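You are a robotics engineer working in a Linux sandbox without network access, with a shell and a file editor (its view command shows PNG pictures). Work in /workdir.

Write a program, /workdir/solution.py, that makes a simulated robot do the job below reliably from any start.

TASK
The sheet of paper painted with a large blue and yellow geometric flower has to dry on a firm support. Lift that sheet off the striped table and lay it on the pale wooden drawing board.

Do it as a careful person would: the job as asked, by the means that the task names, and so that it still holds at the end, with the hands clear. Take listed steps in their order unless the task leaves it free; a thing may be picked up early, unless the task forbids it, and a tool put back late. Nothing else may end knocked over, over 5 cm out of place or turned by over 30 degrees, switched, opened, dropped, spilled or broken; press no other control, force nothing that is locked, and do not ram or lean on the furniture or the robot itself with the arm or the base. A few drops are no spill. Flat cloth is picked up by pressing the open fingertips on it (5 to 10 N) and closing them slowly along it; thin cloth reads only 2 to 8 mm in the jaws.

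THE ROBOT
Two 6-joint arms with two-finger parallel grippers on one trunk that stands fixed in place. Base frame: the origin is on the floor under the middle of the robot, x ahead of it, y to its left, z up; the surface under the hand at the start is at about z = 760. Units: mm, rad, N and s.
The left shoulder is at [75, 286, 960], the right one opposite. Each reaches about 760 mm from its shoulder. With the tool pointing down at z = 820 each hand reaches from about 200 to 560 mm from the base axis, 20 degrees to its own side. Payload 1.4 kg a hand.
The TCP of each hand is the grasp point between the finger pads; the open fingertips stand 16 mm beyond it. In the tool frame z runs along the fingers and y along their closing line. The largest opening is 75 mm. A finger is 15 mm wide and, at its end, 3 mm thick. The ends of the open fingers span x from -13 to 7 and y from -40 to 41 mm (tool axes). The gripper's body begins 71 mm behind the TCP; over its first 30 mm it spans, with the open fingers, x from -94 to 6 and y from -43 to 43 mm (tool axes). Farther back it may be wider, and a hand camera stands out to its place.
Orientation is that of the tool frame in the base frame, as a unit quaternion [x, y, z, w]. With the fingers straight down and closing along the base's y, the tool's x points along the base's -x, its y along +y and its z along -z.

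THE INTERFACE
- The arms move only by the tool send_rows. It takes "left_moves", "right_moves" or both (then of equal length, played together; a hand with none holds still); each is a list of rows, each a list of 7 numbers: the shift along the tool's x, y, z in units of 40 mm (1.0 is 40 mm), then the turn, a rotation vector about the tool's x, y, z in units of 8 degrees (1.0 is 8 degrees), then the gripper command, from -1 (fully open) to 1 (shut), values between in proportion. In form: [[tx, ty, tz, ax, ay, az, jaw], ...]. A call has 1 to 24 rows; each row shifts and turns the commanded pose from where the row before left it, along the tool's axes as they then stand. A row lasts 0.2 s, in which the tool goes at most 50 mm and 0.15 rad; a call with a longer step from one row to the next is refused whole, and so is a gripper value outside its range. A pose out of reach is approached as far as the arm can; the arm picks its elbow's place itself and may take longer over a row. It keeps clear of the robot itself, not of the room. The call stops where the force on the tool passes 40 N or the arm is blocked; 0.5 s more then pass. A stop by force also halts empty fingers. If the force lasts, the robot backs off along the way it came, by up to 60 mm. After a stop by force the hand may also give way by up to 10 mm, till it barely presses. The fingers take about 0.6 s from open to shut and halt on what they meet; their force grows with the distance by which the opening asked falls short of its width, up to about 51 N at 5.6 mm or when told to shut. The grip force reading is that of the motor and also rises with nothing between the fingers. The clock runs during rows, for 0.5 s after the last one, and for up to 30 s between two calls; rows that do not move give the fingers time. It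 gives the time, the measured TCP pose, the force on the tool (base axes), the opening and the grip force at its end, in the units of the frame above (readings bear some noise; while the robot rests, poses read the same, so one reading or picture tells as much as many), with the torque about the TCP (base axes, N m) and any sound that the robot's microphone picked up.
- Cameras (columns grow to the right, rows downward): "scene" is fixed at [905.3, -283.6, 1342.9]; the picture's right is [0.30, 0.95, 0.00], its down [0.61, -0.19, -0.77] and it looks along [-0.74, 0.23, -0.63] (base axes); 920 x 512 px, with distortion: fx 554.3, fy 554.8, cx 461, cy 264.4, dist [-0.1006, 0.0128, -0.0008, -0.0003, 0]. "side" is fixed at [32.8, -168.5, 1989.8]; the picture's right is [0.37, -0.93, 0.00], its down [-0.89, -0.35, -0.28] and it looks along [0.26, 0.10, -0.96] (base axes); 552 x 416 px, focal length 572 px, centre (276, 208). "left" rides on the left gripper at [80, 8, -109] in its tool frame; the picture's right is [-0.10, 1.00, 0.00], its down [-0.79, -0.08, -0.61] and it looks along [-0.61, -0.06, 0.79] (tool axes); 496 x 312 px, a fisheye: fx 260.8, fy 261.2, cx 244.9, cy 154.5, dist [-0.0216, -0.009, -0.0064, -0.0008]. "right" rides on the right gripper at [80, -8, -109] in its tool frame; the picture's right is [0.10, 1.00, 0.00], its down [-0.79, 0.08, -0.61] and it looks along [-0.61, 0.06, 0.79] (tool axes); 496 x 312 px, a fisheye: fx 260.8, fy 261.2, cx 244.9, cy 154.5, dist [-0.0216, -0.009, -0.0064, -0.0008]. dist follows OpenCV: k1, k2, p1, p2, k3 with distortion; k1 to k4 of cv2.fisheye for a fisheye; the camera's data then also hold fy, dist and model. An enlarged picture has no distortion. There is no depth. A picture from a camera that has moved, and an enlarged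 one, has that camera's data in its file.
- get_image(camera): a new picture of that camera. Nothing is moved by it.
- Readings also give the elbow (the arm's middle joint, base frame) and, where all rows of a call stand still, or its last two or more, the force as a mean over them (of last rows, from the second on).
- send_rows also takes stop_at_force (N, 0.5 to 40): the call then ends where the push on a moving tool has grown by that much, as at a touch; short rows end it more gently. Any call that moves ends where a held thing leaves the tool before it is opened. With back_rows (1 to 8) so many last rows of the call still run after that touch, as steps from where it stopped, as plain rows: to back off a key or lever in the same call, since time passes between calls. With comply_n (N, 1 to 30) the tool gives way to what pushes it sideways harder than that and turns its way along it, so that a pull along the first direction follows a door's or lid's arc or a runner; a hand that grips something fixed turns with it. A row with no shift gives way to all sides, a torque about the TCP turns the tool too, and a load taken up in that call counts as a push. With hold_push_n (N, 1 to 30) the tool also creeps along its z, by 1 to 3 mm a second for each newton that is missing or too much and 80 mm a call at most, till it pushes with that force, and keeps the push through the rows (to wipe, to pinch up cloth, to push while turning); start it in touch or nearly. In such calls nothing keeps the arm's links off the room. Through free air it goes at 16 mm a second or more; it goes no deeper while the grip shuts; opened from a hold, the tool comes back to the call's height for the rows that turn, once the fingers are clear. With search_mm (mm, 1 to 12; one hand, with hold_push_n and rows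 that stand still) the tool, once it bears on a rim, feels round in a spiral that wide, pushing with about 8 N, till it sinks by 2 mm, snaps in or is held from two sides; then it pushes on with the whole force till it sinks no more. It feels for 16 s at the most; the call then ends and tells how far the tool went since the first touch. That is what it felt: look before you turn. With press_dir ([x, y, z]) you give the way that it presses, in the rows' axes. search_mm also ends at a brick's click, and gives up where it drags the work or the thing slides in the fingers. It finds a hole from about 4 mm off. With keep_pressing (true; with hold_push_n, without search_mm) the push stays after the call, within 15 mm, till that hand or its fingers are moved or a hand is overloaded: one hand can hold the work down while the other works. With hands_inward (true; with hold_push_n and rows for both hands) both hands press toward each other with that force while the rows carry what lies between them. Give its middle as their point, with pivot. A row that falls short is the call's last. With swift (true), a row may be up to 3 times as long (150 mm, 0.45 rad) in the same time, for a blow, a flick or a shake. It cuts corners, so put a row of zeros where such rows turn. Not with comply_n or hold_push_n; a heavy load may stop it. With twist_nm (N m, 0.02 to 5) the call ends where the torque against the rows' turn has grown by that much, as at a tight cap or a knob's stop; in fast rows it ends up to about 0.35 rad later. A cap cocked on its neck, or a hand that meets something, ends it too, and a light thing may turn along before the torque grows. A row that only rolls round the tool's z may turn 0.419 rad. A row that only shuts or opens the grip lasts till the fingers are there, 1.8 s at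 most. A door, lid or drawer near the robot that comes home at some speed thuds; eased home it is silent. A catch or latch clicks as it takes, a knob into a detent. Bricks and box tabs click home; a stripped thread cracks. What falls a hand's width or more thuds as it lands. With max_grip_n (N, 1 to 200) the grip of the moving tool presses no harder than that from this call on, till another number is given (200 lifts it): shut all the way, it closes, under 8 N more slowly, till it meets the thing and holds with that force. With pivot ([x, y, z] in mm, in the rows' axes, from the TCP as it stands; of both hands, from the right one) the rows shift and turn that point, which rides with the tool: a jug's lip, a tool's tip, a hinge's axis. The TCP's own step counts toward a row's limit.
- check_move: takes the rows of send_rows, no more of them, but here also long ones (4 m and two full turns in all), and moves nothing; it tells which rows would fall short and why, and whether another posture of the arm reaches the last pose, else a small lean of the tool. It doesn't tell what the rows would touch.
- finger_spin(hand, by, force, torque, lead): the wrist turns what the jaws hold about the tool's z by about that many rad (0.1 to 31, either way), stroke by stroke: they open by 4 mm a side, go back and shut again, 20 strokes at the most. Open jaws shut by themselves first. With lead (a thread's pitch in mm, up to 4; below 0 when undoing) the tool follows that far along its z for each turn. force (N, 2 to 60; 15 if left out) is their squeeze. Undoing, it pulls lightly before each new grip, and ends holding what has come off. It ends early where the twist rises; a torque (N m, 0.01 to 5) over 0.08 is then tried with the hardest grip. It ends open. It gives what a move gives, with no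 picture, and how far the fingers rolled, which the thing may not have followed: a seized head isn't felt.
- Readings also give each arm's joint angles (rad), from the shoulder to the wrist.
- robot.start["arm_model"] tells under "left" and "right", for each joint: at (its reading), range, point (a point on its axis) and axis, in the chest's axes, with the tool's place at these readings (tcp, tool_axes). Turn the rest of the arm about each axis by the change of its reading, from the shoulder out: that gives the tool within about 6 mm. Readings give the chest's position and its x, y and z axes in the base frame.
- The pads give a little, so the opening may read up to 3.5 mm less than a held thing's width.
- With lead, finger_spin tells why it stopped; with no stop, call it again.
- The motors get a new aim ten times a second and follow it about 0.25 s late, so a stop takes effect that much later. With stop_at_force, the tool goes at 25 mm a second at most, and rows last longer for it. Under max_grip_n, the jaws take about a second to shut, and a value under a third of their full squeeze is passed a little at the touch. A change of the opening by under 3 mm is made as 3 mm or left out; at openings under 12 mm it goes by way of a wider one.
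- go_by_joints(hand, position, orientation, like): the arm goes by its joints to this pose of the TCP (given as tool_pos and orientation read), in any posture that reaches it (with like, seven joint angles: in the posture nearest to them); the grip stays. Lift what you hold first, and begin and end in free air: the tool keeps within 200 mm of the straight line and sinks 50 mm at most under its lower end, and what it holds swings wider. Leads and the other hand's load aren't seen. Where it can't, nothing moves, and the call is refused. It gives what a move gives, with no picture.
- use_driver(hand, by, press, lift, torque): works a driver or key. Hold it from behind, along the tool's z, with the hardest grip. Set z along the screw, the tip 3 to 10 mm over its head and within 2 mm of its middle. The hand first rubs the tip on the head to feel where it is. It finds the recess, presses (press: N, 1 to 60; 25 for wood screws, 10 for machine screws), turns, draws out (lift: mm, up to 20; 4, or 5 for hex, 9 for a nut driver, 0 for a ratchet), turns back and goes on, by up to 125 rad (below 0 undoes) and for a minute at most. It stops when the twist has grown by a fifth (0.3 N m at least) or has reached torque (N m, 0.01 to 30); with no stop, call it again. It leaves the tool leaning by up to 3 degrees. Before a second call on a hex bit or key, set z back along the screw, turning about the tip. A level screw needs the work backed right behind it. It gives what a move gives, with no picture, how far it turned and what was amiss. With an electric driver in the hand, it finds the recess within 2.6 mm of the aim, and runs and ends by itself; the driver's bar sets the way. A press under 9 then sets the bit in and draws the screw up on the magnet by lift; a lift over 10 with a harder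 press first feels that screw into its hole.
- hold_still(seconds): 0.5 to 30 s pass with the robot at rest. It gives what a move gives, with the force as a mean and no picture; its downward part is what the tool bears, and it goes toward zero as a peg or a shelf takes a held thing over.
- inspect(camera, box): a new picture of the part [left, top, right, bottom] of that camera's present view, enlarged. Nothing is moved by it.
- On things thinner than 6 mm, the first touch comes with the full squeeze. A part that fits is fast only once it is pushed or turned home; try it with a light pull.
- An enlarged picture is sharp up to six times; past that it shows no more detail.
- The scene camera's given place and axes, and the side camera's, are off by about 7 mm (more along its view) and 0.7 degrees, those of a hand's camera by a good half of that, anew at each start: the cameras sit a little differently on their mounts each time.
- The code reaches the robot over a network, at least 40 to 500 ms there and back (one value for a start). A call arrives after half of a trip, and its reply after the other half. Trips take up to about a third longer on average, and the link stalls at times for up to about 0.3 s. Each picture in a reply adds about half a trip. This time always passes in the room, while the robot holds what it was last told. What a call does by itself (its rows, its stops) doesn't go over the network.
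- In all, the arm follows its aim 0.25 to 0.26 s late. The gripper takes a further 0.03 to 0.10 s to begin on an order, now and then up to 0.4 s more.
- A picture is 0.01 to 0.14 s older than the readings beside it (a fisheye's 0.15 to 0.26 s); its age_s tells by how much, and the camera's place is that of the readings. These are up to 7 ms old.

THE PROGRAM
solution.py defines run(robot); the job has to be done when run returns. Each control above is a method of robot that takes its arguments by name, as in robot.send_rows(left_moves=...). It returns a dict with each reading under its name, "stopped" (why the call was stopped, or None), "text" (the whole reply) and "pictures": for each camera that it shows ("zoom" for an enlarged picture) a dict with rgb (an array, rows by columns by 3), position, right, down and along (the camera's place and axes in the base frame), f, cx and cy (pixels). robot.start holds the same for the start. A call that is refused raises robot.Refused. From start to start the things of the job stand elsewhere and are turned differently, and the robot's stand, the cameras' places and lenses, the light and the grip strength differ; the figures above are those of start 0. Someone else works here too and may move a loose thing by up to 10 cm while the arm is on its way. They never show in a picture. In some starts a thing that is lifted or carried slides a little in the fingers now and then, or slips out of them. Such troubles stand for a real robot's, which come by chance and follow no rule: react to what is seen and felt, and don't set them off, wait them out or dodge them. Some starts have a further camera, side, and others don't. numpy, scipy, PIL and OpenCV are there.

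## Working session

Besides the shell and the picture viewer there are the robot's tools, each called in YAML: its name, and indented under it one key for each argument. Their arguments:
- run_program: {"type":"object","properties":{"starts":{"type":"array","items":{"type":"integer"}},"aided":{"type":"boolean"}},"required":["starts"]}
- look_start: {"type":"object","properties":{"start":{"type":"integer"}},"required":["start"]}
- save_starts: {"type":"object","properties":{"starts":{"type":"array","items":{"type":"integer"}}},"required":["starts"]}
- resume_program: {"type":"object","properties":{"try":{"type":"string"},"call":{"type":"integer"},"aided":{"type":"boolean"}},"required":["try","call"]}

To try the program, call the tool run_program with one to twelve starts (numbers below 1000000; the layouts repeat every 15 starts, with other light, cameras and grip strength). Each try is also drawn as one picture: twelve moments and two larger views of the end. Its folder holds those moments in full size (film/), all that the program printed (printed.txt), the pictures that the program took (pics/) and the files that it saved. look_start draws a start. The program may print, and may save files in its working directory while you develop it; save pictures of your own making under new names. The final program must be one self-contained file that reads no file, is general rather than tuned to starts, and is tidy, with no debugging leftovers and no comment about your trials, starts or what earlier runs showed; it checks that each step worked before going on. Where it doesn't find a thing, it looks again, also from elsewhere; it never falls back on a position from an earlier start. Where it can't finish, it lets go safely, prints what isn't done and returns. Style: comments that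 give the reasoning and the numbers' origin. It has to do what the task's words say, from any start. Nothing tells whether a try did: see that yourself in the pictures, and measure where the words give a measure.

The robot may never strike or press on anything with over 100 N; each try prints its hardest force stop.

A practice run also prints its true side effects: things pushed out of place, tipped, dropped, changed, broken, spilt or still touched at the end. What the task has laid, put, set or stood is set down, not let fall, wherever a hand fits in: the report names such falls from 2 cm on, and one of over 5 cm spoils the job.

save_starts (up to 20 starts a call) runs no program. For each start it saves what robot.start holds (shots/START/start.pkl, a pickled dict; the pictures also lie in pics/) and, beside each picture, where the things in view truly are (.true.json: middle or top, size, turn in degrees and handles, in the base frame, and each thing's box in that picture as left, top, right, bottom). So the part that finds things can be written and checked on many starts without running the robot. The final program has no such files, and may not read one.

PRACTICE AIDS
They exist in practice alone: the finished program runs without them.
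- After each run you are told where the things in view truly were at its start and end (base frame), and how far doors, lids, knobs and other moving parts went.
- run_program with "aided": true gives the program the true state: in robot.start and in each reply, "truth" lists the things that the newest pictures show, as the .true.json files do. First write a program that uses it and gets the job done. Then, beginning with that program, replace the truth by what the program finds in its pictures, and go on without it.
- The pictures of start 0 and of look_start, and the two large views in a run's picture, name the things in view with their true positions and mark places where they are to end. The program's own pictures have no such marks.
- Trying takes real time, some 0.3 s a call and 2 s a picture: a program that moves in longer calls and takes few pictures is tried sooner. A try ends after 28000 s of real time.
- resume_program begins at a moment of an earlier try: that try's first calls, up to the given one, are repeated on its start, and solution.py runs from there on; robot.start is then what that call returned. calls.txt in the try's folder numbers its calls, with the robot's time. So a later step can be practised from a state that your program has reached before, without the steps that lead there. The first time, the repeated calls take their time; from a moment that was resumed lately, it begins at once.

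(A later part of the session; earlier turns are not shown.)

View /workdir/runs/041_start823/film.png

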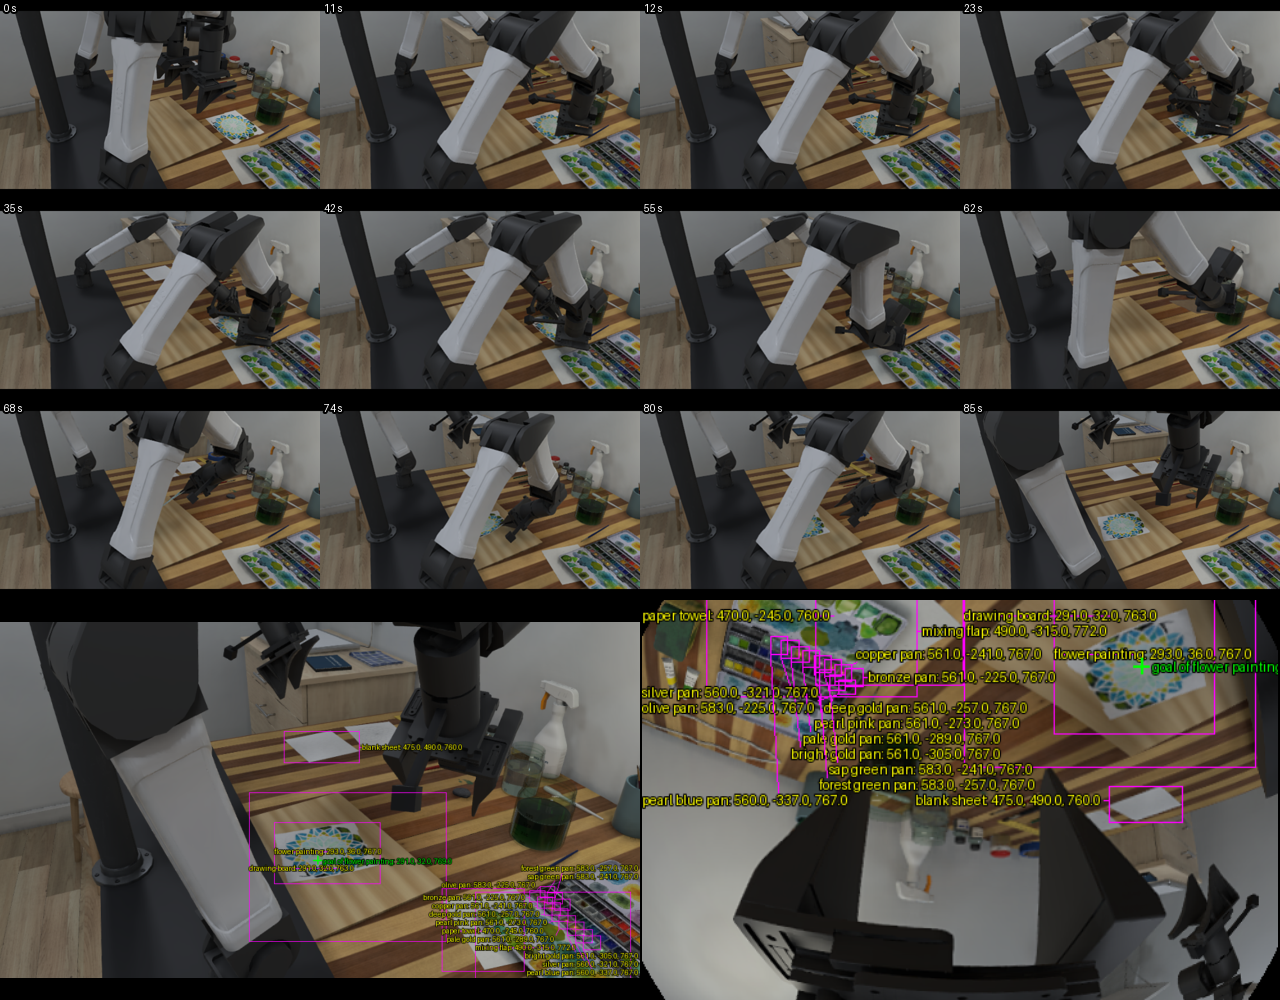

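```bash
cd /workdir; for s in 818 819 820 821 822 823 824; do echo "== $s"; cat runs/041_start$s/printed.txt; done
```

```text
== 818
The painting lies on the drawing board.
== 819
The painting lies on the drawing board.
== 820
The painting lies on the drawing board.
== 821
The painting lies on the drawing board.
== 822
The painting lies on the drawing board.
== 823
The painting lies on the drawing board.
== 824
The painting lies on the drawing board.
```

```bash
cd /workdir; cut -c1-150 runs/041_start823/calls.txt | head -70; grep -il "stop" runs/04[01]_start*/calls.txt | head
```

```text
1 2.3 s send_rows
2 2.7 s get_image
3 3.4 s get_image
4 4.0 s get_image
5 4.7 s get_image
6 10.6 s send_rows
7 11.0 s inspect
8 11.7 s get_image
9 12.4 s get_image
10 13.1 s get_image
11 13.7 s get_image
12 17.4 s send_rows
13 19.5 s send_rows
14 21.4 s send_rows
15 22.9 s send_rows
16 24.7 s send_rows
17 25.1 s inspect
18 26.9 s send_rows
19 28.9 s send_rows
20 30.6 s send_rows
21 31.0 s inspect
22 32.9 s send_rows
23 33.3 s inspect
24 35.1 s send_rows
25 35.6 s inspect
26 37.4 s send_rows
27 37.8 s inspect
28 39.7 s send_rows
29 40.1 s inspect
30 42.5 s send_rows
31 44.7 s send_rows
32 46.9 s send_rows
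33 48.4 s send_rows
34 48.9 s inspect
35 50.7 s send_rows
36 52.9 s send_rows
37 55.0 s send_rows
38 56.8 s send_rows
39 58.5 s send_rows
40 62.1 s send_rows
41 62.5 s get_image
42 63.2 s get_image
43 63.8 s get_image
44 67.8 s send_rows
45 68.2 s get_image
46 68.9 s get_image
47 69.6 s get_image
48 73.7 s send_rows
49 75.6 s send_rows
50 78.2 s send_rows
51 79.7 s send_rows
52 82.2 s send_rows
53 82.7 s get_image
54 83.4 s get_image
55 84.0 s get_image
56 84.7 s get_image
```

View /workdir/runs/041_start821/film.png

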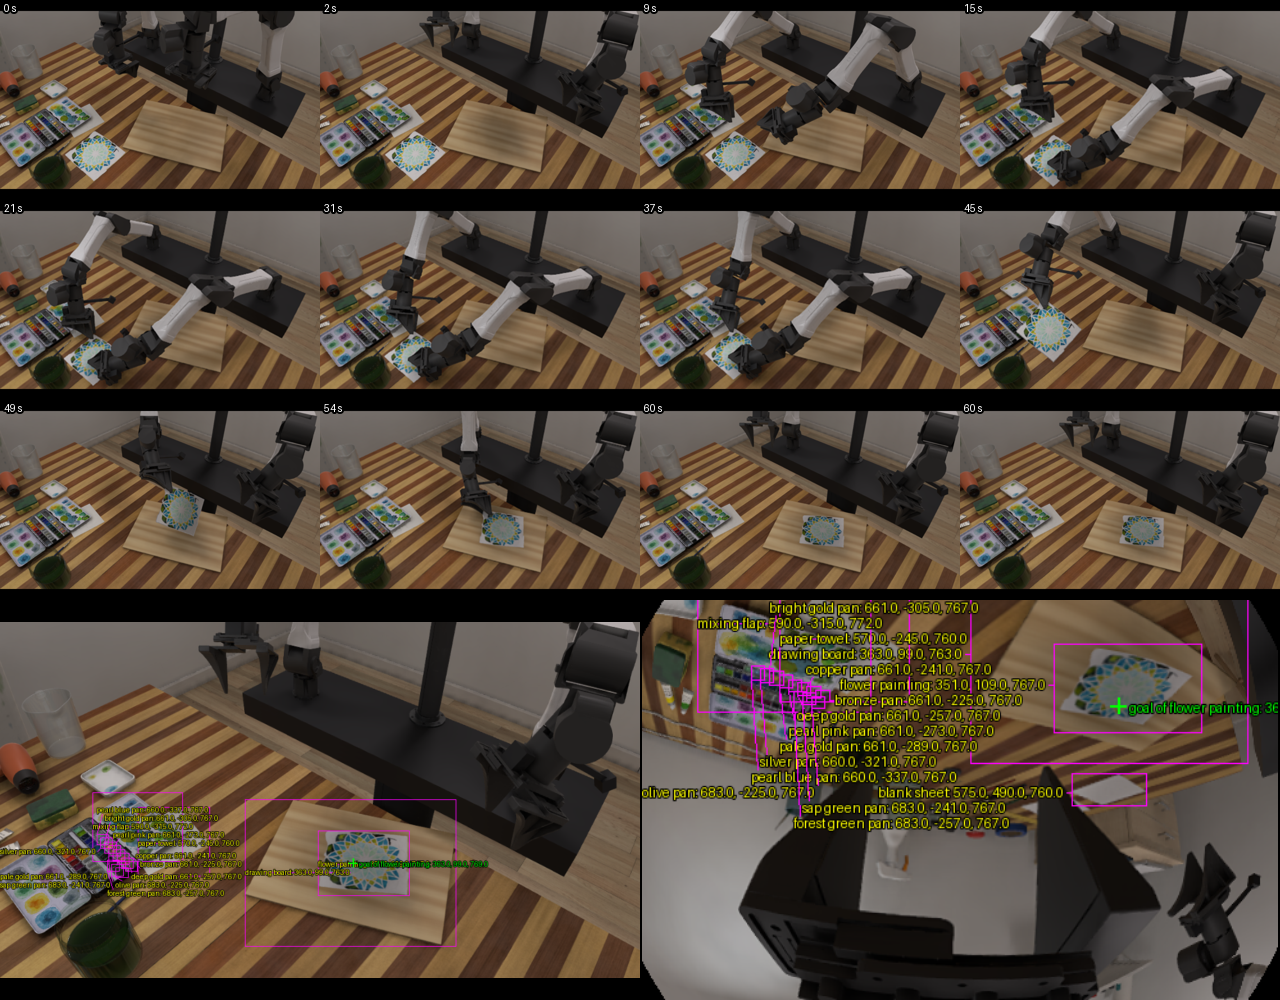

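run_program:
  starts: [1503,2764,9185,17336,48217,90418,133339,271820,314161,577217,707108,999999]

```text
start 1503: the program ran to its end; ended at 68 s after 60 calls; force stops 0; side effects: none; picture: runs/042_start1503/film.png
truly, at the start (base frame, mm): flower painting middle [643.0, -70.0, 761.0], its own corners [[564.0, 12.0, 762.0], [575.0, -157.0, 763.0], [720.0, -150.0, 762.0], [714.0, 15.0, 762.0]], 0% lying open; drawing board middle [369.0, 77.0, 763.0], turned -106.0 degrees; brush drawer middle [396.0, 290.0, 648.0], slid to 0.0 (shut 0.0, open 300.0); paper towel middle [570.0, -245.0, 760.0], its own corners [[517.0, -164.0, 761.0], [490.0, -301.0, 760.0], [623.0, -327.0, 760.0], [649.0, -189.0, 761.0]], 0% lying open; mixing flap middle [590.0, -315.0, 772.0], turned to 180.0 degrees (shut 0.0, open 180.0); kneaded eraser middle [764.0, 108.0, 766.0]; blank sheet middle [575.0, 490.0, 760.0], its own corners [[495.0, 567.0, 761.0], [506.0, 402.0, 761.0], [656.0, 413.0, 761.0], [644.0, 577.0, 761.0]], 0% lying open; bronze pan middle [661.0, -225.0, 767.0], turned -90.0 degrees; copper pan middle [661.0, -241.0, 767.0], turned -90.0 degrees; deep gold pan middle [661.0, -257.0, 767.0], turned -90.0 degrees
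truly, at the end (base frame, mm): flower painting middle [370.0, 80.0, 767.0], its own corners [[266.0, 35.0, 768.0], [427.0, -15.0, 769.0], [472.0, 123.0, 768.0], [316.0, 176.0, 768.0]], 0% lying open; drawing board middle [369.0, 77.0, 763.0], turned -106.0 degrees; paper towel middle [570.0, -245.0, 760.0], its own corners [[517.0, -164.0, 761.0], [490.0, -301.0, 760.0], [623.0, -327.0, 760.0], [649.0, -189.0, 761.0]], 0% lying open; brush drawer middle [396.0, 290.0, 648.0], slid to 0.0 (shut 0.0, open 300.0); mixing flap middle [590.0, -315.0, 772.0], turned to 180.0 degrees (shut 0.0, open 180.0); blank sheet middle [575.0, 490.0, 760.0], its own corners [[495.0, 567.0, 761.0], [506.0, 402.0, 761.0], [656.0, 413.0, 761.0], [644.0, 577.0, 761.0]], 0% lying open; bronze pan middle [661.0, -225.0, 767.0], turned -90.0 degrees; copper pan middle [661.0, -241.0, 767.0], turned -90.0 degrees; deep gold pan middle [661.0, -257.0, 767.0], turned -90.0 degrees; pearl pink pan middle [661.0, -273.0, 767.0], turned -90.0 degrees; pale gold pan middle [661.0, -289.0, 767.0], turned -90.0 degrees; bright gold pan middle [661.0, -305.0, 767.0], turned -90.0 degrees; silver pan middle [660.0, -321.0, 767.0], turned -90.0 degrees; pearl blue pan middle [660.0, -337.0, 767.0], turned -90.0 degrees; olive pan middle [683.0, -225.0, 767.0], turned -90.0 degrees; sap green pan middle [683.0, -241.0, 767.0], turned -90.0 degrees
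truly, parts that move: brush drawer slides from 0 (shut) to 300 (open) mm: 0 at the start, 0 to 0 on the way, 0 at the end; mixing flap turns from 0 (shut) to 180 (open) degrees: 180 at the start, 180 to 180 on the way, 180 at the end
The painting lies on the drawing board.

start 2764: the program ran to its end; ended at 67 s after 55 calls; force stops 0; side effects: none; picture: runs/042_start2764/film.png
truly, at the start (base frame, mm): flower painting middle [643.0, -70.0, 761.0], its own corners [[564.0, 12.0, 762.0], [575.0, -156.0, 763.0], [720.0, -150.0, 762.0], [714.0, 15.0, 762.0]], 0% lying open; drawing board middle [375.0, 212.0, 763.0], turned 90.0 degrees; paper towel middle [570.0, -245.0, 760.0], its own corners [[517.0, -164.0, 761.0], [490.0, -301.0, 760.0], [623.0, -327.0, 760.0], [649.0, -189.0, 761.0]], 0% lying open; blank sheet middle [575.0, 490.0, 760.0], its own corners [[494.0, 567.0, 761.0], [506.0, 402.0, 761.0], [656.0, 413.0, 761.0], [644.0, 578.0, 761.0]], 0% lying open; mixing flap middle [590.0, -315.0, 772.0], turned to 180.0 degrees (shut 0.0, open 180.0); copper pan middle [661.0, -241.0, 767.0], turned -90.0 degrees; deep gold pan middle [661.0, -257.0, 767.0], turned -90.0 degrees; pearl pink pan middle [661.0, -273.0, 767.0], turned -90.0 degrees; sap green pan middle [683.0, -241.0, 767.0], turned -90.0 degrees; pale gold pan middle [661.0, -289.0, 767.0], turned -90.0 degrees; forest green pan middle [683.0, -257.0, 767.0], turned -90.0 degrees; bright gold pan middle [661.0, -305.0, 767.0], turned -90.0 degrees; indigo pan middle [683.0, -273.0, 767.0], turned -90.0 degrees; silver pan middle [661.0, -321.0, 767.0], turned -90.0 degrees
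truly, at the end (base frame, mm): flower painting middle [372.0, 199.0, 767.0], its own corners [[272.0, 145.0, 768.0], [437.0, 110.0, 769.0], [470.0, 251.0, 768.0], [309.0, 290.0, 768.0]], 0% lying open; drawing board middle [375.0, 212.0, 763.0], turned 90.0 degrees; paper towel middle [570.0, -245.0, 760.0], its own corners [[517.0, -164.0, 761.0], [490.0, -301.0, 760.0], [623.0, -327.0, 760.0], [649.0, -189.0, 761.0]], 0% lying open; mixing flap middle [590.0, -315.0, 772.0], turned to 180.0 degrees (shut 0.0, open 180.0); blank sheet middle [575.0, 490.0, 760.0], its own corners [[494.0, 567.0, 761.0], [506.0, 402.0, 761.0], [656.0, 413.0, 761.0], [644.0, 578.0, 761.0]], 0% lying open; bronze pan middle [661.0, -225.0, 767.0], turned -90.0 degrees; copper pan middle [661.0, -241.0, 767.0], turned -90.0 degrees; deep gold pan middle [661.0, -257.0, 767.0], turned -90.0 degrees; pearl pink pan middle [661.0, -273.0, 767.0], turned -90.0 degrees; pale gold pan middle [661.0, -289.0, 767.0], turned -90.0 degrees; bright gold pan middle [661.0, -305.0, 767.0], turned -90.0 degrees; silver pan middle [661.0, -321.0, 767.0], turned -90.0 degrees; pearl blue pan middle [660.0, -337.0, 767.0], turned -90.0 degrees; pearl green pan middle [660.0, -353.0, 767.0], turned -90.0 degrees; olive pan middle [683.0, -225.0, 767.0], turned -90.0 degrees; sap green pan middle [683.0, -241.0, 767.0], turned -90.0 degrees
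truly, parts that move: mixing flap turns from 0 (shut) to 180 (open) degrees: 180 at the start, 180 to 180 on the way, 180 at the end
The painting lies on the drawing board.

start 9185: the program ran to its end; ended at 67 s after 58 calls; force stops 0; side effects: none; picture: runs/042_start9185/film.png
truly, at the start (base frame, mm): flower painting middle [593.0, -70.0, 761.0], its own corners [[514.0, 12.0, 762.0], [525.0, -157.0, 763.0], [670.0, -150.0, 762.0], [664.0, 15.0, 762.0]], 0% lying open; drawing board middle [419.0, 163.0, 763.0], turned 1.0 degrees; paper towel middle [520.0, -245.0, 760.0], its own corners [[467.0, -164.0, 761.0], [440.0, -301.0, 760.0], [573.0, -327.0, 760.0], [599.0, -189.0, 761.0]], 0% lying open; mixing flap middle [540.0, -315.0, 772.0], turned to 180.0 degrees (shut 0.0, open 180.0); bronze pan middle [611.0, -225.0, 767.0], turned -90.0 degrees; copper pan middle [611.0, -241.0, 767.0], turned -90.0 degrees; deep gold pan middle [611.0, -257.0, 767.0], turned -90.0 degrees; pearl pink pan middle [611.0, -273.0, 767.0], turned -90.0 degrees; olive pan middle [633.0, -225.0, 767.0], turned -90.0 degrees; sap green pan middle [633.0, -241.0, 767.0], turned -90.0 degrees; pale gold pan middle [611.0, -289.0, 767.0], turned -90.0 degrees; forest green pan middle [633.0, -257.0, 767.0], turned -90.0 degrees; bright gold pan middle [611.0, -305.0, 767.0], turned -90.0 degrees; indigo pan middle [633.0, -273.0, 767.0], turned -90.0 degrees; silver pan middle [610.0, -321.0, 767.0], turned -90.0 degrees; viridian pan middle [633.0, -289.0, 767.0], turned -90.0 degrees
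truly, at the end (base frame, mm): flower painting middle [424.0, 176.0, 767.0], its own corners [[319.0, 133.0, 768.0], [480.0, 81.0, 769.0], [527.0, 217.0, 768.0], [372.0, 274.0, 768.0]], 0% lying open; drawing board middle [419.0, 163.0, 763.0], turned 1.0 degrees; paper towel middle [520.0, -245.0, 760.0], its own corners [[467.0, -164.0, 761.0], [440.0, -301.0, 760.0], [573.0, -327.0, 760.0], [599.0, -189.0, 761.0]], 0% lying open; mixing flap middle [540.0, -315.0, 772.0], turned to 180.0 degrees (shut 0.0, open 180.0); blank sheet middle [525.0, 490.0, 760.0], its own corners [[445.0, 567.0, 761.0], [456.0, 402.0, 761.0], [606.0, 413.0, 761.0], [594.0, 577.0, 761.0]], 0% lying open; bronze pan middle [611.0, -225.0, 767.0], turned -90.0 degrees; copper pan middle [611.0, -241.0, 767.0], turned -90.0 degrees; deep gold pan middle [611.0, -257.0, 767.0], turned -90.0 degrees; pearl pink pan middle [611.0, -273.0, 767.0], turned -90.0 degrees; pale gold pan middle [611.0, -289.0, 767.0], turned -90.0 degrees; bright gold pan middle [611.0, -305.0, 767.0], turned -90.0 degrees; silver pan middle [610.0, -321.0, 767.0], turned -90.0 degrees; pearl blue pan middle [610.0, -337.0, 767.0], turned -90.0 degrees; olive pan middle [633.0, -225.0, 767.0], turned -90.0 degrees; sap green pan middle [633.0, -241.0, 767.0], turned -90.0 degrees; forest green pan middle [633.0, -257.0, 767.0], turned -90.0 degrees
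truly, parts that move: mixing flap turns from 0 (shut) to 180 (open) degrees: 180 at the start, 180 to 180 on the way, 180 at the end
The painting lies on the drawing board.

start 17336: the program ran to its end; ended at 62 s after 54 calls; force stops 0; side effects: none; picture: runs/042_start17336/film.png
truly, at the start (base frame, mm): flower painting middle [643.0, -70.0, 761.0], its own corners [[564.0, 12.0, 762.0], [575.0, -157.0, 763.0], [720.0, -150.0, 762.0], [714.0, 15.0, 762.0]], 0% lying open; drawing board middle [363.0, 99.0, 763.0], turned -67.0 degrees; paper towel middle [570.0, -245.0, 760.0], its own corners [[517.0, -164.0, 761.0], [490.0, -301.0, 760.0], [623.0, -327.0, 760.0], [649.0, -189.0, 761.0]], 0% lying open; mixing flap middle [590.0, -315.0, 772.0], turned to 180.0 degrees (shut 0.0, open 180.0); bronze pan middle [661.0, -225.0, 767.0], turned -90.0 degrees; copper pan middle [661.0, -241.0, 767.0], turned -90.0 degrees; deep gold pan middle [661.0, -257.0, 767.0], turned -90.0 degrees; pearl pink pan middle [661.0, -273.0, 767.0], turned -90.0 degrees; olive pan middle [683.0, -225.0, 767.0], turned -90.0 degrees; pale gold pan middle [661.0, -289.0, 767.0], turned -90.0 degrees; sap green pan middle [683.0, -241.0, 767.0], turned -90.0 degrees; bright gold pan middle [661.0, -305.0, 767.0], turned -90.0 degrees; forest green pan middle [683.0, -257.0, 767.0], turned -90.0 degrees; indigo pan middle [683.0, -273.0, 767.0], turned -90.0 degrees; silver pan middle [660.0, -321.0, 767.0], turned -90.0 degrees; viridian pan middle [683.0, -289.0, 767.0], turned -90.0 degrees
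truly, at the end (base frame, mm): flower painting middle [354.0, 107.0, 767.0], its own corners [[245.0, 140.0, 768.0], [337.0, -2.0, 769.0], [460.0, 75.0, 768.0], [375.0, 216.0, 768.0]], 0% lying open; drawing board middle [363.0, 99.0, 763.0], turned -67.0 degrees; paper towel middle [570.0, -245.0, 760.0], its own corners [[517.0, -164.0, 761.0], [490.0, -301.0, 760.0], [623.0, -327.0, 760.0], [649.0, -189.0, 761.0]], 0% lying open; brush drawer middle [396.0, 290.0, 648.0], slid to 0.0 (shut 0.0, open 300.0); mixing flap middle [590.0, -315.0, 772.0], turned to 180.0 degrees (shut 0.0, open 180.0); blank sheet middle [575.0, 490.0, 760.0], its own corners [[495.0, 567.0, 761.0], [506.0, 402.0, 761.0], [656.0, 413.0, 761.0], [644.0, 577.0, 761.0]], 0% lying open; bronze pan middle [661.0, -225.0, 767.0], turned -90.0 degrees; copper pan middle [661.0, -241.0, 767.0], turned -90.0 degrees; deep gold pan middle [661.0, -257.0, 767.0], turned -90.0 degrees; pearl pink pan middle [661.0, -273.0, 767.0], turned -90.0 degrees; pale gold pan middle [661.0, -289.0, 767.0], turned -90.0 degrees; bright gold pan middle [661.0, -305.0, 767.0], turned -90.0 degrees; silver pan middle [660.0, -321.0, 767.0], turned -90.0 degrees; pearl blue pan middle [660.0, -337.0, 767.0], turned -90.0 degrees; olive pan middle [683.0, -225.0, 767.0], turned -90.0 degrees; sap green pan middle [683.0, -241.0, 767.0], turned -90.0 degrees
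truly, parts that move: mixing flap turns from 0 (shut) to 180 (open) degrees: 180 at the start, 180 to 180 on the way, 180 at the end; brush drawer slides from 0 (shut) to 300 (open) mm: 0 at the start, 0 to 0 on the way, 0 at the end
The painting lies on the drawing board.

start 48217: the program ran to its end; ended at 67 s after 52 calls; force stops 0; side effects: none; picture: runs/042_start48217/film.png
truly, at the start (base frame, mm): flower painting middle [543.0, -70.0, 761.0], its own corners [[464.0, 12.0, 762.0], [475.0, -156.0, 763.0], [620.0, -150.0, 762.0], [614.0, 15.0, 762.0]], 0% lying open; drawing board middle [306.0, 122.0, 763.0], turned 88.0 degrees; kneaded eraser middle [664.0, 108.0, 766.0]; paper towel middle [470.0, -245.0, 760.0], its own corners [[417.0, -164.0, 761.0], [390.0, -301.0, 760.0], [523.0, -327.0, 760.0], [549.0, -189.0, 761.0]], 0% lying open; blank sheet middle [475.0, 490.0, 760.0], its own corners [[395.0, 567.0, 761.0], [406.0, 402.0, 761.0], [556.0, 413.0, 761.0], [544.0, 577.0, 761.0]], 0% lying open; round brush middle [700.0, 244.0, 764.0], turned -2.0 degrees; mop brush middle [700.0, 287.0, 766.0], turned 3.0 degrees; mixing flap middle [490.0, -315.0, 772.0], turned to 180.0 degrees (shut 0.0, open 180.0); sketching pencil middle [690.0, 353.0, 764.0], turned 4.0 degrees; bronze pan middle [561.0, -225.0, 767.0], turned -90.0 degrees; copper pan middle [561.0, -241.0, 767.0], turned -90.0 degrees; deep gold pan middle [561.0, -257.0, 767.0], turned -90.0 degrees; olive pan middle [583.0, -225.0, 767.0], turned -90.0 degrees; pearl pink pan middle [561.0, -273.0, 767.0], turned -90.0 degrees; sap green pan middle [583.0, -241.0, 767.0], turned -90.0 degrees; pale gold pan middle [561.0, -289.0, 767.0], turned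 -90.0 degrees
truly, at the end (base frame, mm): flower painting middle [307.0, 121.0, 767.0], its own corners [[217.0, 52.0, 768.0], [386.0, 44.0, 769.0], [396.0, 188.0, 768.0], [231.0, 202.0, 768.0]], 0% lying open; drawing board middle [306.0, 122.0, 763.0], turned 88.0 degrees; paper towel middle [470.0, -245.0, 760.0], its own corners [[417.0, -164.0, 761.0], [390.0, -301.0, 760.0], [523.0, -327.0, 760.0], [549.0, -189.0, 761.0]], 0% lying open; mixing flap middle [490.0, -315.0, 772.0], turned to 180.0 degrees (shut 0.0, open 180.0); blank sheet middle [475.0, 490.0, 760.0], its own corners [[395.0, 567.0, 761.0], [406.0, 402.0, 761.0], [556.0, 413.0, 761.0], [544.0, 577.0, 761.0]], 0% lying open; bronze pan middle [561.0, -225.0, 767.0], turned -90.0 degrees; copper pan middle [561.0, -241.0, 767.0], turned -90.0 degrees; deep gold pan middle [561.0, -257.0, 767.0], turned -90.0 degrees; pearl pink pan middle [561.0, -273.0, 767.0], turned -90.0 degrees; pale gold pan middle [561.0, -289.0, 767.0], turned -90.0 degrees; bright gold pan middle [561.0, -305.0, 767.0], turned -90.0 degrees; silver pan middle [560.0, -321.0, 767.0], turned -90.0 degrees; olive pan middle [583.0, -225.0, 767.0], turned -90.0 degrees; sap green pan middle [583.0, -241.0, 767.0], turned -90.0 degrees; forest green pan middle [583.0, -257.0, 767.0], turned -90.0 degrees; pearl blue pan middle [560.0, -337.0, 767.0], turned -90.0 degrees
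truly, parts that move: mixing flap turns from 0 (shut) to 180 (open) degrees: 180 at the start, 180 to 180 on the way, 180 at the end
The painting lies on the drawing board.

start 90418: the program ran to its end; ended at 67 s after 52 calls; force stops 0; side effects: none; picture: runs/042_start90418/film.png
truly, at the start (base frame, mm): flower painting middle [543.0, -70.0, 761.0], its own corners [[464.0, 12.0, 762.0], [475.0, -156.0, 763.0], [620.0, -150.0, 762.0], [614.0, 15.0, 762.0]], 0% lying open; drawing board middle [291.0, 32.0, 763.0], turned 96.0 degrees; paper towel middle [470.0, -245.0, 760.0], its own corners [[417.0, -164.0, 761.0], [390.0, -301.0, 760.0], [523.0, -327.0, 760.0], [549.0, -189.0, 761.0]], 0% lying open; mixing flap middle [490.0, -315.0, 772.0], turned to 180.0 degrees (shut 0.0, open 180.0); bronze pan middle [561.0, -225.0, 767.0], turned -90.0 degrees; copper pan middle [561.0, -241.0, 767.0], turned -90.0 degrees; deep gold pan middle [561.0, -257.0, 767.0], turned -90.0 degrees; pearl pink pan middle [561.0, -273.0, 767.0], turned -90.0 degrees; olive pan middle [583.0, -225.0, 767.0], turned -90.0 degrees; pale gold pan middle [561.0, -289.0, 767.0], turned -90.0 degrees; sap green pan middle [583.0, -241.0, 767.0], turned -90.0 degrees; forest green pan middle [583.0, -257.0, 767.0], turned -90.0 degrees; bright gold pan middle [561.0, -305.0, 767.0], turned -90.0 degrees; kneaded eraser middle [664.0, 108.0, 766.0]; indigo pan middle [583.0, -273.0, 767.0], turned -90.0 degrees; silver pan middle [560.0, -321.0, 767.0], turned -90.0 degrees
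truly, at the end (base frame, mm): flower painting middle [285.0, 41.0, 767.0], its own corners [[191.0, -23.0, 768.0], [359.0, -41.0, 769.0], [377.0, 103.0, 768.0], [214.0, 125.0, 768.0]], 0% lying open; drawing board middle [291.0, 32.0, 763.0], turned 96.0 degrees; paper towel middle [470.0, -245.0, 760.0], its own corners [[417.0, -164.0, 761.0], [390.0, -301.0, 760.0], [523.0, -327.0, 760.0], [549.0, -189.0, 761.0]], 0% lying open; mixing flap middle [490.0, -315.0, 772.0], turned to 180.0 degrees (shut 0.0, open 180.0); blank sheet middle [475.0, 490.0, 760.0], its own corners [[395.0, 567.0, 761.0], [406.0, 402.0, 761.0], [556.0, 413.0, 761.0], [544.0, 577.0, 761.0]], 0% lying open; bronze pan middle [561.0, -225.0, 767.0], turned -90.0 degrees; copper pan middle [561.0, -241.0, 767.0], turned -90.0 degrees; deep gold pan middle [561.0, -257.0, 767.0], turned -90.0 degrees; pearl pink pan middle [561.0, -273.0, 767.0], turned -90.0 degrees; pale gold pan middle [561.0, -289.0, 767.0], turned -90.0 degrees; bright gold pan middle [561.0, -305.0, 767.0], turned -90.0 degrees; silver pan middle [560.0, -321.0, 767.0], turned -90.0 degrees; olive pan middle [583.0, -225.0, 767.0], turned -90.0 degrees; sap green pan middle [583.0, -241.0, 767.0], turned -90.0 degrees; forest green pan middle [583.0, -257.0, 767.0], turned -90.0 degrees; pearl blue pan middle [560.0, -337.0, 767.0], turned -90.0 degrees
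truly, parts that move: mixing flap turns from 0 (shut) to 180 (open) degrees: 180 at the start, 180 to 180 on the way, 180 at the end
The painting lies on the drawing board.

start 133339: the program ran to its end; ended at 83 s after 63 calls; force stops 0; side effects: none; picture: runs/042_start133339/film.png
truly, at the start (base frame, mm): flower painting middle [643.0, -70.0, 761.0], its own corners [[564.0, 12.0, 762.0], [575.0, -157.0, 763.0], [720.0, -150.0, 762.0], [714.0, 15.0, 762.0]], 0% lying open; drawing board middle [375.0, 212.0, 763.0], turned 90.0 degrees; paper towel middle [570.0, -245.0, 760.0], its own corners [[517.0, -164.0, 761.0], [490.0, -301.0, 760.0], [623.0, -327.0, 760.0], [649.0, -189.0, 761.0]], 0% lying open
truly, at the end (base frame, mm): flower painting middle [375.0, 198.0, 767.0], its own corners [[276.0, 143.0, 768.0], [441.0, 110.0, 769.0], [473.0, 251.0, 768.0], [312.0, 289.0, 768.0]], 0% lying open; drawing board middle [375.0, 212.0, 763.0], turned 90.0 degrees; paper towel middle [570.0, -245.0, 760.0], its own corners [[517.0, -164.0, 761.0], [490.0, -301.0, 760.0], [623.0, -327.0, 760.0], [649.0, -189.0, 761.0]], 0% lying open; mixing flap middle [590.0, -315.0, 772.0], turned to 180.0 degrees (shut 0.0, open 180.0); blank sheet middle [575.0, 490.0, 760.0], its own corners [[495.0, 567.0, 761.0], [506.0, 402.0, 761.0], [656.0, 413.0, 761.0], [644.0, 577.0, 761.0]], 0% lying open; bronze pan middle [661.0, -225.0, 767.0], turned -90.0 degrees; copper pan middle [661.0, -241.0, 767.0], turned -90.0 degrees; deep gold pan middle [661.0, -257.0, 767.0], turned -90.0 degrees; pearl pink pan middle [661.0, -273.0, 767.0], turned -90.0 degrees; pale gold pan middle [661.0, -289.0, 767.0], turned -90.0 degrees; bright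 gold pan middle [661.0, -305.0, 767.0], turned -90.0 degrees; silver pan middle [660.0, -321.0, 767.0], turned -90.0 degrees; pearl blue pan middle [660.0, -337.0, 767.0], turned -90.0 degrees; olive pan middle [683.0, -225.0, 767.0], turned -90.0 degrees; sap green pan middle [683.0, -241.0, 767.0], turned -90.0 degrees; pearl green pan middle [660.0, -353.0, 767.0], turned -90.0 degrees
truly, parts that move: mixing flap turns from 0 (shut) to 180 (open) degrees: 180 at the start, 180 to 180 on the way, 180 at the end
The painting lies on the drawing board.

start 271820: the program ran to its end; ended at 82 s after 54 calls; force stops 0; side effects: none; picture: runs/042_start271820/film.png
truly, at the start (base frame, mm): flower painting middle [593.0, -70.0, 761.0], its own corners [[514.0, 12.0, 762.0], [525.0, -157.0, 763.0], [670.0, -150.0, 762.0], [664.0, 15.0, 762.0]], 0% lying open; drawing board middle [419.0, 163.0, 763.0], turned 1.0 degrees; paper towel middle [520.0, -245.0, 760.0], its own corners [[467.0, -164.0, 761.0], [440.0, -301.0, 760.0], [573.0, -327.0, 760.0], [599.0, -189.0, 761.0]], 0% lying open; mixing flap middle [540.0, -315.0, 772.0], turned to 180.0 degrees (shut 0.0, open 180.0); bronze pan middle [611.0, -225.0, 767.0], turned -90.0 degrees; copper pan middle [611.0, -241.0, 767.0], turned -90.0 degrees; deep gold pan middle [611.0, -257.0, 767.0], turned -90.0 degrees; olive pan middle [633.0, -225.0, 767.0], turned -90.0 degrees; pearl pink pan middle [611.0, -273.0, 767.0], turned -90.0 degrees; sap green pan middle [633.0, -241.0, 767.0], turned -90.0 degrees; pale gold pan middle [611.0, -289.0, 767.0], turned -90.0 degrees; forest green pan middle [633.0, -257.0, 767.0], turned -90.0 degrees; indigo pan middle [633.0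, -273.0, 767.0], turned -90.0 degrees; bright gold pan middle [611.0, -305.0, 767.0], turned -90.0 degrees; black pan middle [662.0, -225.0, 767.0], turned -90.0 degrees; viridian pan middle [633.0, -289.0, 767.0], turned -90.0 degrees
truly, at the end (base frame, mm): flower painting middle [414.0, 171.0, 767.0], its own corners [[307.0, 132.0, 768.0], [466.0, 74.0, 769.0], [518.0, 209.0, 768.0], [364.0, 271.0, 768.0]], 0% lying open; drawing board middle [419.0, 163.0, 763.0], turned 1.0 degrees; paper towel middle [520.0, -245.0, 760.0], its own corners [[467.0, -164.0, 761.0], [440.0, -301.0, 760.0], [573.0, -327.0, 760.0], [599.0, -189.0, 761.0]], 0% lying open; mixing flap middle [540.0, -315.0, 772.0], turned to 180.0 degrees (shut 0.0, open 180.0); blank sheet middle [525.0, 490.0, 760.0], its own corners [[445.0, 567.0, 761.0], [456.0, 402.0, 761.0], [606.0, 413.0, 761.0], [594.0, 577.0, 761.0]], 0% lying open; bronze pan middle [611.0, -225.0, 767.0], turned -90.0 degrees; copper pan middle [611.0, -241.0, 767.0], turned -90.0 degrees; deep gold pan middle [611.0, -257.0, 767.0], turned -90.0 degrees; pearl pink pan middle [611.0, -273.0, 767.0], turned -90.0 degrees; pale gold pan middle [611.0, -289.0, 767.0], turned -90.0 degrees; bright gold pan middle [611.0, -305.0, 767.0], turned -90.0 degrees; silver pan middle [610.0, -321.0, 767.0], turned -90.0 degrees; pearl blue pan middle [610.0, -337.0, 767.0], turned -90.0 degrees; olive pan middle [633.0, -225.0, 767.0], turned -90.0 degrees; sap green pan middle [633.0, -241.0, 767.0], turned -90.0 degrees; forest green pan middle [633.0, -257.0, 767.0], turned -90.0 degrees
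truly, parts that move: mixing flap turns from 0 (shut) to 180 (open) degrees: 180 at the start, 180 to 180 on the way, 180 at the end
The painting lies on the drawing board.

start 314161: the program ran to its end; ended at 67 s after 55 calls; force stops 0; side effects: none; picture: runs/042_start314161/film.png
truly, at the start (base frame, mm): flower painting middle [593.0, -70.0, 761.0], its own corners [[514.0, 12.0, 762.0], [525.0, -157.0, 763.0], [670.0, -150.0, 762.0], [664.0, 15.0, 762.0]], 0% lying open; drawing board middle [282.0, 79.0, 763.0], turned -104.0 degrees; paper towel middle [520.0, -245.0, 760.0], its own corners [[467.0, -164.0, 761.0], [440.0, -301.0, 760.0], [573.0, -327.0, 760.0], [599.0, -189.0, 761.0]], 0% lying open; mixing flap middle [540.0, -315.0, 772.0], turned to 180.0 degrees (shut 0.0, open 180.0)
truly, at the end (base frame, mm): flower painting middle [268.0, 80.0, 767.0], its own corners [[169.0, 25.0, 768.0], [335.0, -8.0, 769.0], [365.0, 134.0, 768.0], [204.0, 170.0, 768.0]], 0% lying open; drawing board middle [282.0, 79.0, 763.0], turned -104.0 degrees; paper towel middle [520.0, -245.0, 760.0], its own corners [[467.0, -164.0, 761.0], [440.0, -301.0, 760.0], [573.0, -327.0, 760.0], [599.0, -189.0, 761.0]], 0% lying open; mixing flap middle [540.0, -315.0, 772.0], turned to 180.0 degrees (shut 0.0, open 180.0); blank sheet middle [525.0, 490.0, 760.0], its own corners [[445.0, 567.0, 761.0], [456.0, 402.0, 761.0], [606.0, 413.0, 761.0], [594.0, 577.0, 761.0]], 0% lying open; bronze pan middle [611.0, -225.0, 767.0], turned -90.0 degrees; copper pan middle [611.0, -241.0, 767.0], turned -90.0 degrees; deep gold pan middle [611.0, -257.0, 767.0], turned -90.0 degrees; pearl pink pan middle [611.0, -273.0, 767.0], turned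 -90.0 degrees; pale gold pan middle [611.0, -289.0, 767.0], turned -90.0 degrees; bright gold pan middle [611.0, -305.0, 767.0], turned -90.0 degrees; silver pan middle [610.0, -321.0, 767.0], turned -90.0 degrees; pearl blue pan middle [610.0, -337.0, 767.0], turned -90.0 degrees; olive pan middle [633.0, -225.0, 767.0], turned -90.0 degrees; sap green pan middle [633.0, -241.0, 767.0], turned -90.0 degrees; forest green pan middle [633.0, -257.0, 767.0], turned -90.0 degrees
truly, parts that move: mixing flap turns from 0 (shut) to 180 (open) degrees: 180 at the start, 180 to 180 on the way, 180 at the end
The painting lies on the drawing board.

start 577217: the program ran to its end; ended at 66 s after 56 calls; force stops 0; side effects: none; picture: runs/042_start577217/film.png
truly, at the start (base frame, mm): flower painting middle [593.0, -70.0, 761.0], its own corners [[514.0, 12.0, 762.0], [525.0, -157.0, 763.0], [670.0, -150.0, 762.0], [664.0, 15.0, 762.0]], 0% lying open; drawing board middle [272.0, 78.0, 763.0], turned 99.0 degrees; paper towel middle [520.0, -245.0, 760.0], its own corners [[467.0, -164.0, 761.0], [440.0, -301.0, 760.0], [573.0, -327.0, 760.0], [599.0, -189.0, 761.0]], 0% lying open; mixing flap middle [540.0, -315.0, 772.0], turned to 180.0 degrees (shut 0.0, open 180.0); kneaded eraser middle [714.0, 108.0, 766.0]; bronze pan middle [611.0, -225.0, 767.0], turned -90.0 degrees; copper pan middle [611.0, -241.0, 767.0], turned -90.0 degrees; deep gold pan middle [611.0, -257.0, 767.0], turned -90.0 degrees; pearl pink pan middle [611.0, -273.0, 767.0], turned -90.0 degrees; olive pan middle [633.0, -225.0, 767.0], turned -90.0 degrees; pale gold pan middle [611.0, -289.0, 767.0], turned -90.0 degrees; sap green pan middle [633.0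, -241.0, 767.0], turned -90.0 degrees; bright gold pan middle [611.0, -305.0, 767.0], turned -90.0 degrees; forest green pan middle [633.0, -257.0, 767.0], turned -90.0 degrees; indigo pan middle [633.0, -273.0, 767.0], turned -90.0 degrees; round brush middle [750.0, 244.0, 764.0], turned -2.0 degrees
truly, at the end (base frame, mm): flower painting middle [274.0, 60.0, 767.0], its own corners [[180.0, -4.0, 768.0], [348.0, -21.0, 769.0], [365.0, 123.0, 768.0], [201.0, 144.0, 768.0]], 0% lying open; drawing board middle [272.0, 78.0, 763.0], turned 99.0 degrees; paper towel middle [520.0, -245.0, 760.0], its own corners [[467.0, -164.0, 761.0], [440.0, -301.0, 760.0], [573.0, -327.0, 760.0], [599.0, -189.0, 761.0]], 0% lying open; mixing flap middle [540.0, -315.0, 772.0], turned to 180.0 degrees (shut 0.0, open 180.0); blank sheet middle [525.0, 490.0, 760.0], its own corners [[445.0, 567.0, 761.0], [456.0, 402.0, 761.0], [606.0, 413.0, 761.0], [594.0, 577.0, 761.0]], 0% lying open; bronze pan middle [611.0, -225.0, 767.0], turned -90.0 degrees; copper pan middle [611.0, -241.0, 767.0], turned -90.0 degrees; deep gold pan middle [611.0, -257.0, 767.0], turned -90.0 degrees; pearl pink pan middle [611.0, -273.0, 767.0], turned -90.0 degrees; pale gold pan middle [611.0, -289.0, 767.0], turned -90.0 degrees; bright gold pan middle [611.0, -305.0, 767.0], turned -90.0 degrees; silver pan middle [610.0, -321.0, 767.0], turned -90.0 degrees; pearl blue pan middle [610.0, -337.0, 767.0], turned -90.0 degrees; olive pan middle [633.0, -225.0, 767.0], turned -90.0 degrees; sap green pan middle [633.0, -241.0, 767.0], turned -90.0 degrees; forest green pan middle [633.0, -257.0, 767.0], turned -90.0 degrees
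truly, parts that move: mixing flap turns from 0 (shut) to 180 (open) degrees: 180 at the start, 180 to 180 on the way, 180 at the end
The painting lies on the drawing board.

start 707108: the program ran to its end; ended at 60 s after 56 calls; force stops 0; side effects: none; picture: runs/042_start707108/film.png
truly, at the start (base frame, mm): flower painting middle [593.0, -70.0, 761.0], its own corners [[514.0, 12.0, 762.0], [525.0, -156.0, 763.0], [670.0, -150.0, 762.0], [664.0, 15.0, 762.0]], 0% lying open; drawing board middle [285.0, 182.0, 763.0], turned 86.0 degrees; paper towel middle [520.0, -245.0, 760.0], its own corners [[467.0, -164.0, 761.0], [440.0, -301.0, 760.0], [573.0, -327.0, 760.0], [599.0, -189.0, 761.0]], 0% lying open; mixing flap middle [540.0, -315.0, 772.0], turned to 180.0 degrees (shut 0.0, open 180.0); bronze pan middle [611.0, -225.0, 767.0], turned -90.0 degrees; copper pan middle [611.0, -241.0, 767.0], turned -90.0 degrees; deep gold pan middle [611.0, -257.0, 767.0], turned -90.0 degrees; olive pan middle [633.0, -225.0, 767.0], turned -90.0 degrees; pearl pink pan middle [611.0, -273.0, 767.0], turned -90.0 degrees; sap green pan middle [633.0, -241.0, 767.0], turned -90.0 degrees; pale gold pan middle [611.0, -289.0, 767.0], turned -90.0 degrees; forest green pan middle [633.0, -257.0, 767.0], turned -90.0 degrees; bright gold pan middle [611.0, -305.0, 767.0], turned -90.0 degrees; indigo pan middle [633.0, -273.0, 767.0], turned -90.0 degrees; black pan middle [662.0, -225.0, 767.0], turned -90.0 degrees; empty pan middle [662.0, -241.0, 767.0], turned -90.0 degrees
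truly, at the end (base frame, mm): flower painting middle [292.0, 185.0, 767.0], its own corners [[196.0, 124.0, 768.0], [363.0, 101.0, 769.0], [386.0, 244.0, 768.0], [223.0, 272.0, 768.0]], 0% lying open; drawing board middle [285.0, 182.0, 763.0], turned 86.0 degrees; paper towel middle [520.0, -245.0, 760.0], its own corners [[467.0, -164.0, 761.0], [440.0, -301.0, 760.0], [573.0, -327.0, 760.0], [599.0, -189.0, 761.0]], 0% lying open; mixing flap middle [540.0, -315.0, 772.0], turned to 180.0 degrees (shut 0.0, open 180.0); blank sheet middle [525.0, 490.0, 760.0], its own corners [[444.0, 567.0, 761.0], [456.0, 402.0, 761.0], [606.0, 413.0, 761.0], [594.0, 578.0, 761.0]], 0% lying open; bronze pan middle [611.0, -225.0, 767.0], turned -90.0 degrees; copper pan middle [611.0, -241.0, 767.0], turned -90.0 degrees; deep gold pan middle [611.0, -257.0, 767.0], turned -90.0 degrees; pearl pink pan middle [611.0, -273.0, 767.0], turned -90.0 degrees; pale gold pan middle [611.0, -289.0, 767.0], turned -90.0 degrees; bright gold pan middle [611.0, -305.0, 767.0], turned -90.0 degrees; silver pan middle [611.0, -321.0, 767.0], turned -90.0 degrees; pearl blue pan middle [610.0, -337.0, 767.0], turned -90.0 degrees; olive pan middle [633.0, -225.0, 767.0], turned -90.0 degrees; sap green pan middle [633.0, -241.0, 767.0], turned -90.0 degrees; forest green pan middle [633.0, -257.0, 767.0], turned -90.0 degrees
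truly, parts that move: mixing flap turns from 0 (shut) to 180 (open) degrees: 180 at the start, 180 to 180 on the way, 180 at the end
The painting lies on the drawing board.

start 999999: the program ran to its end; ended at 69 s after 60 calls; force stops 0; side effects: none; picture: runs/042_start999999/film.png
truly, at the start (base frame, mm): flower painting middle [593.0, -70.0, 761.0], its own corners [[514.0, 12.0, 762.0], [525.0, -157.0, 763.0], [670.0, -150.0, 762.0], [664.0, 15.0, 762.0]], 0% lying open; drawing board middle [339.0, 161.0, 763.0], turned 99.0 degrees; paper towel middle [520.0, -245.0, 760.0], its own corners [[467.0, -164.0, 761.0], [440.0, -301.0, 760.0], [573.0, -327.0, 760.0], [599.0, -189.0, 761.0]], 0% lying open; kneaded eraser middle [714.0, 108.0, 766.0]; blank sheet middle [525.0, 490.0, 760.0], its own corners [[445.0, 567.0, 761.0], [456.0, 402.0, 761.0], [606.0, 413.0, 761.0], [594.0, 577.0, 761.0]], 0% lying open; mixing flap middle [540.0, -315.0, 772.0], turned to 180.0 degrees (shut 0.0, open 180.0); round brush middle [750.0, 244.0, 764.0], turned -2.0 degrees
truly, at the end (base frame, mm): flower painting middle [351.0, 154.0, 767.0], its own corners [[258.0, 90.0, 768.0], [426.0, 73.0, 769.0], [443.0, 217.0, 768.0], [279.0, 238.0, 768.0]], 0% lying open; drawing board middle [339.0, 161.0, 763.0], turned 99.0 degrees; paper towel middle [520.0, -245.0, 760.0], its own corners [[467.0, -164.0, 761.0], [440.0, -301.0, 760.0], [573.0, -327.0, 760.0], [599.0, -189.0, 761.0]], 0% lying open; mixing flap middle [540.0, -315.0, 772.0], turned to 180.0 degrees (shut 0.0, open 180.0); blank sheet middle [525.0, 490.0, 760.0], its own corners [[445.0, 567.0, 761.0], [456.0, 402.0, 761.0], [606.0, 413.0, 761.0], [594.0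, 577.0, 761.0]], 0% lying open; bronze pan middle [611.0, -225.0, 767.0], turned -90.0 degrees; copper pan middle [611.0, -241.0, 767.0], turned -90.0 degrees; deep gold pan middle [611.0, -257.0, 767.0], turned -90.0 degrees; pearl pink pan middle [611.0, -273.0, 767.0], turned -90.0 degrees; pale gold pan middle [611.0, -289.0, 767.0], turned -90.0 degrees; bright gold pan middle [611.0, -305.0, 767.0], turned -90.0 degrees; silver pan middle [610.0, -321.0, 767.0], turned -90.0 degrees; pearl blue pan middle [610.0, -337.0, 767.0], turned -90.0 degrees; olive pan middle [633.0, -225.0, 767.0], turned -90.0 degrees; sap green pan middle [633.0, -241.0, 767.0], turned -90.0 degrees; forest green pan middle [633.0, -257.0, 767.0], turned -90.0 degrees
truly, parts that move: mixing flap turns from 0 (shut) to 180 (open) degrees: 180 at the start, 180 to 180 on the way, 180 at the end
The painting lies on the drawing board.
```

View /workdir/runs/042_start577217/film.png

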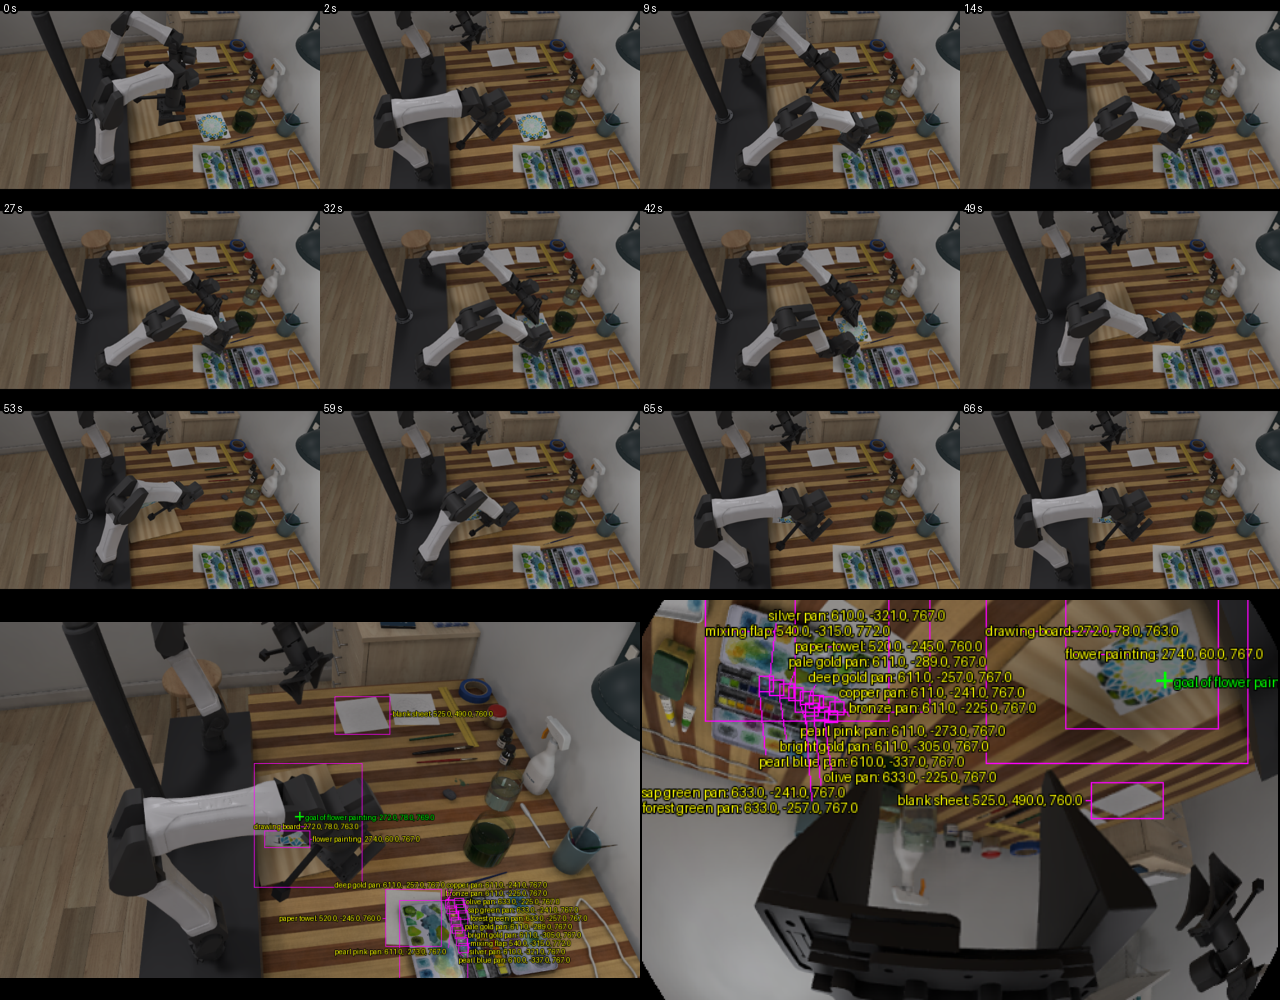

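```bash
cd /workdir; cat runs/04[012]_start*/printed.txt | sort | uniq -c; cmp solution.py dev/final_v35.py && echo same; grep -nE "open\(|truth|pickle|imwrite|imread|np\.(save|load)" solution.py
```

```text
     27 The painting lies on the drawing board.
same
```

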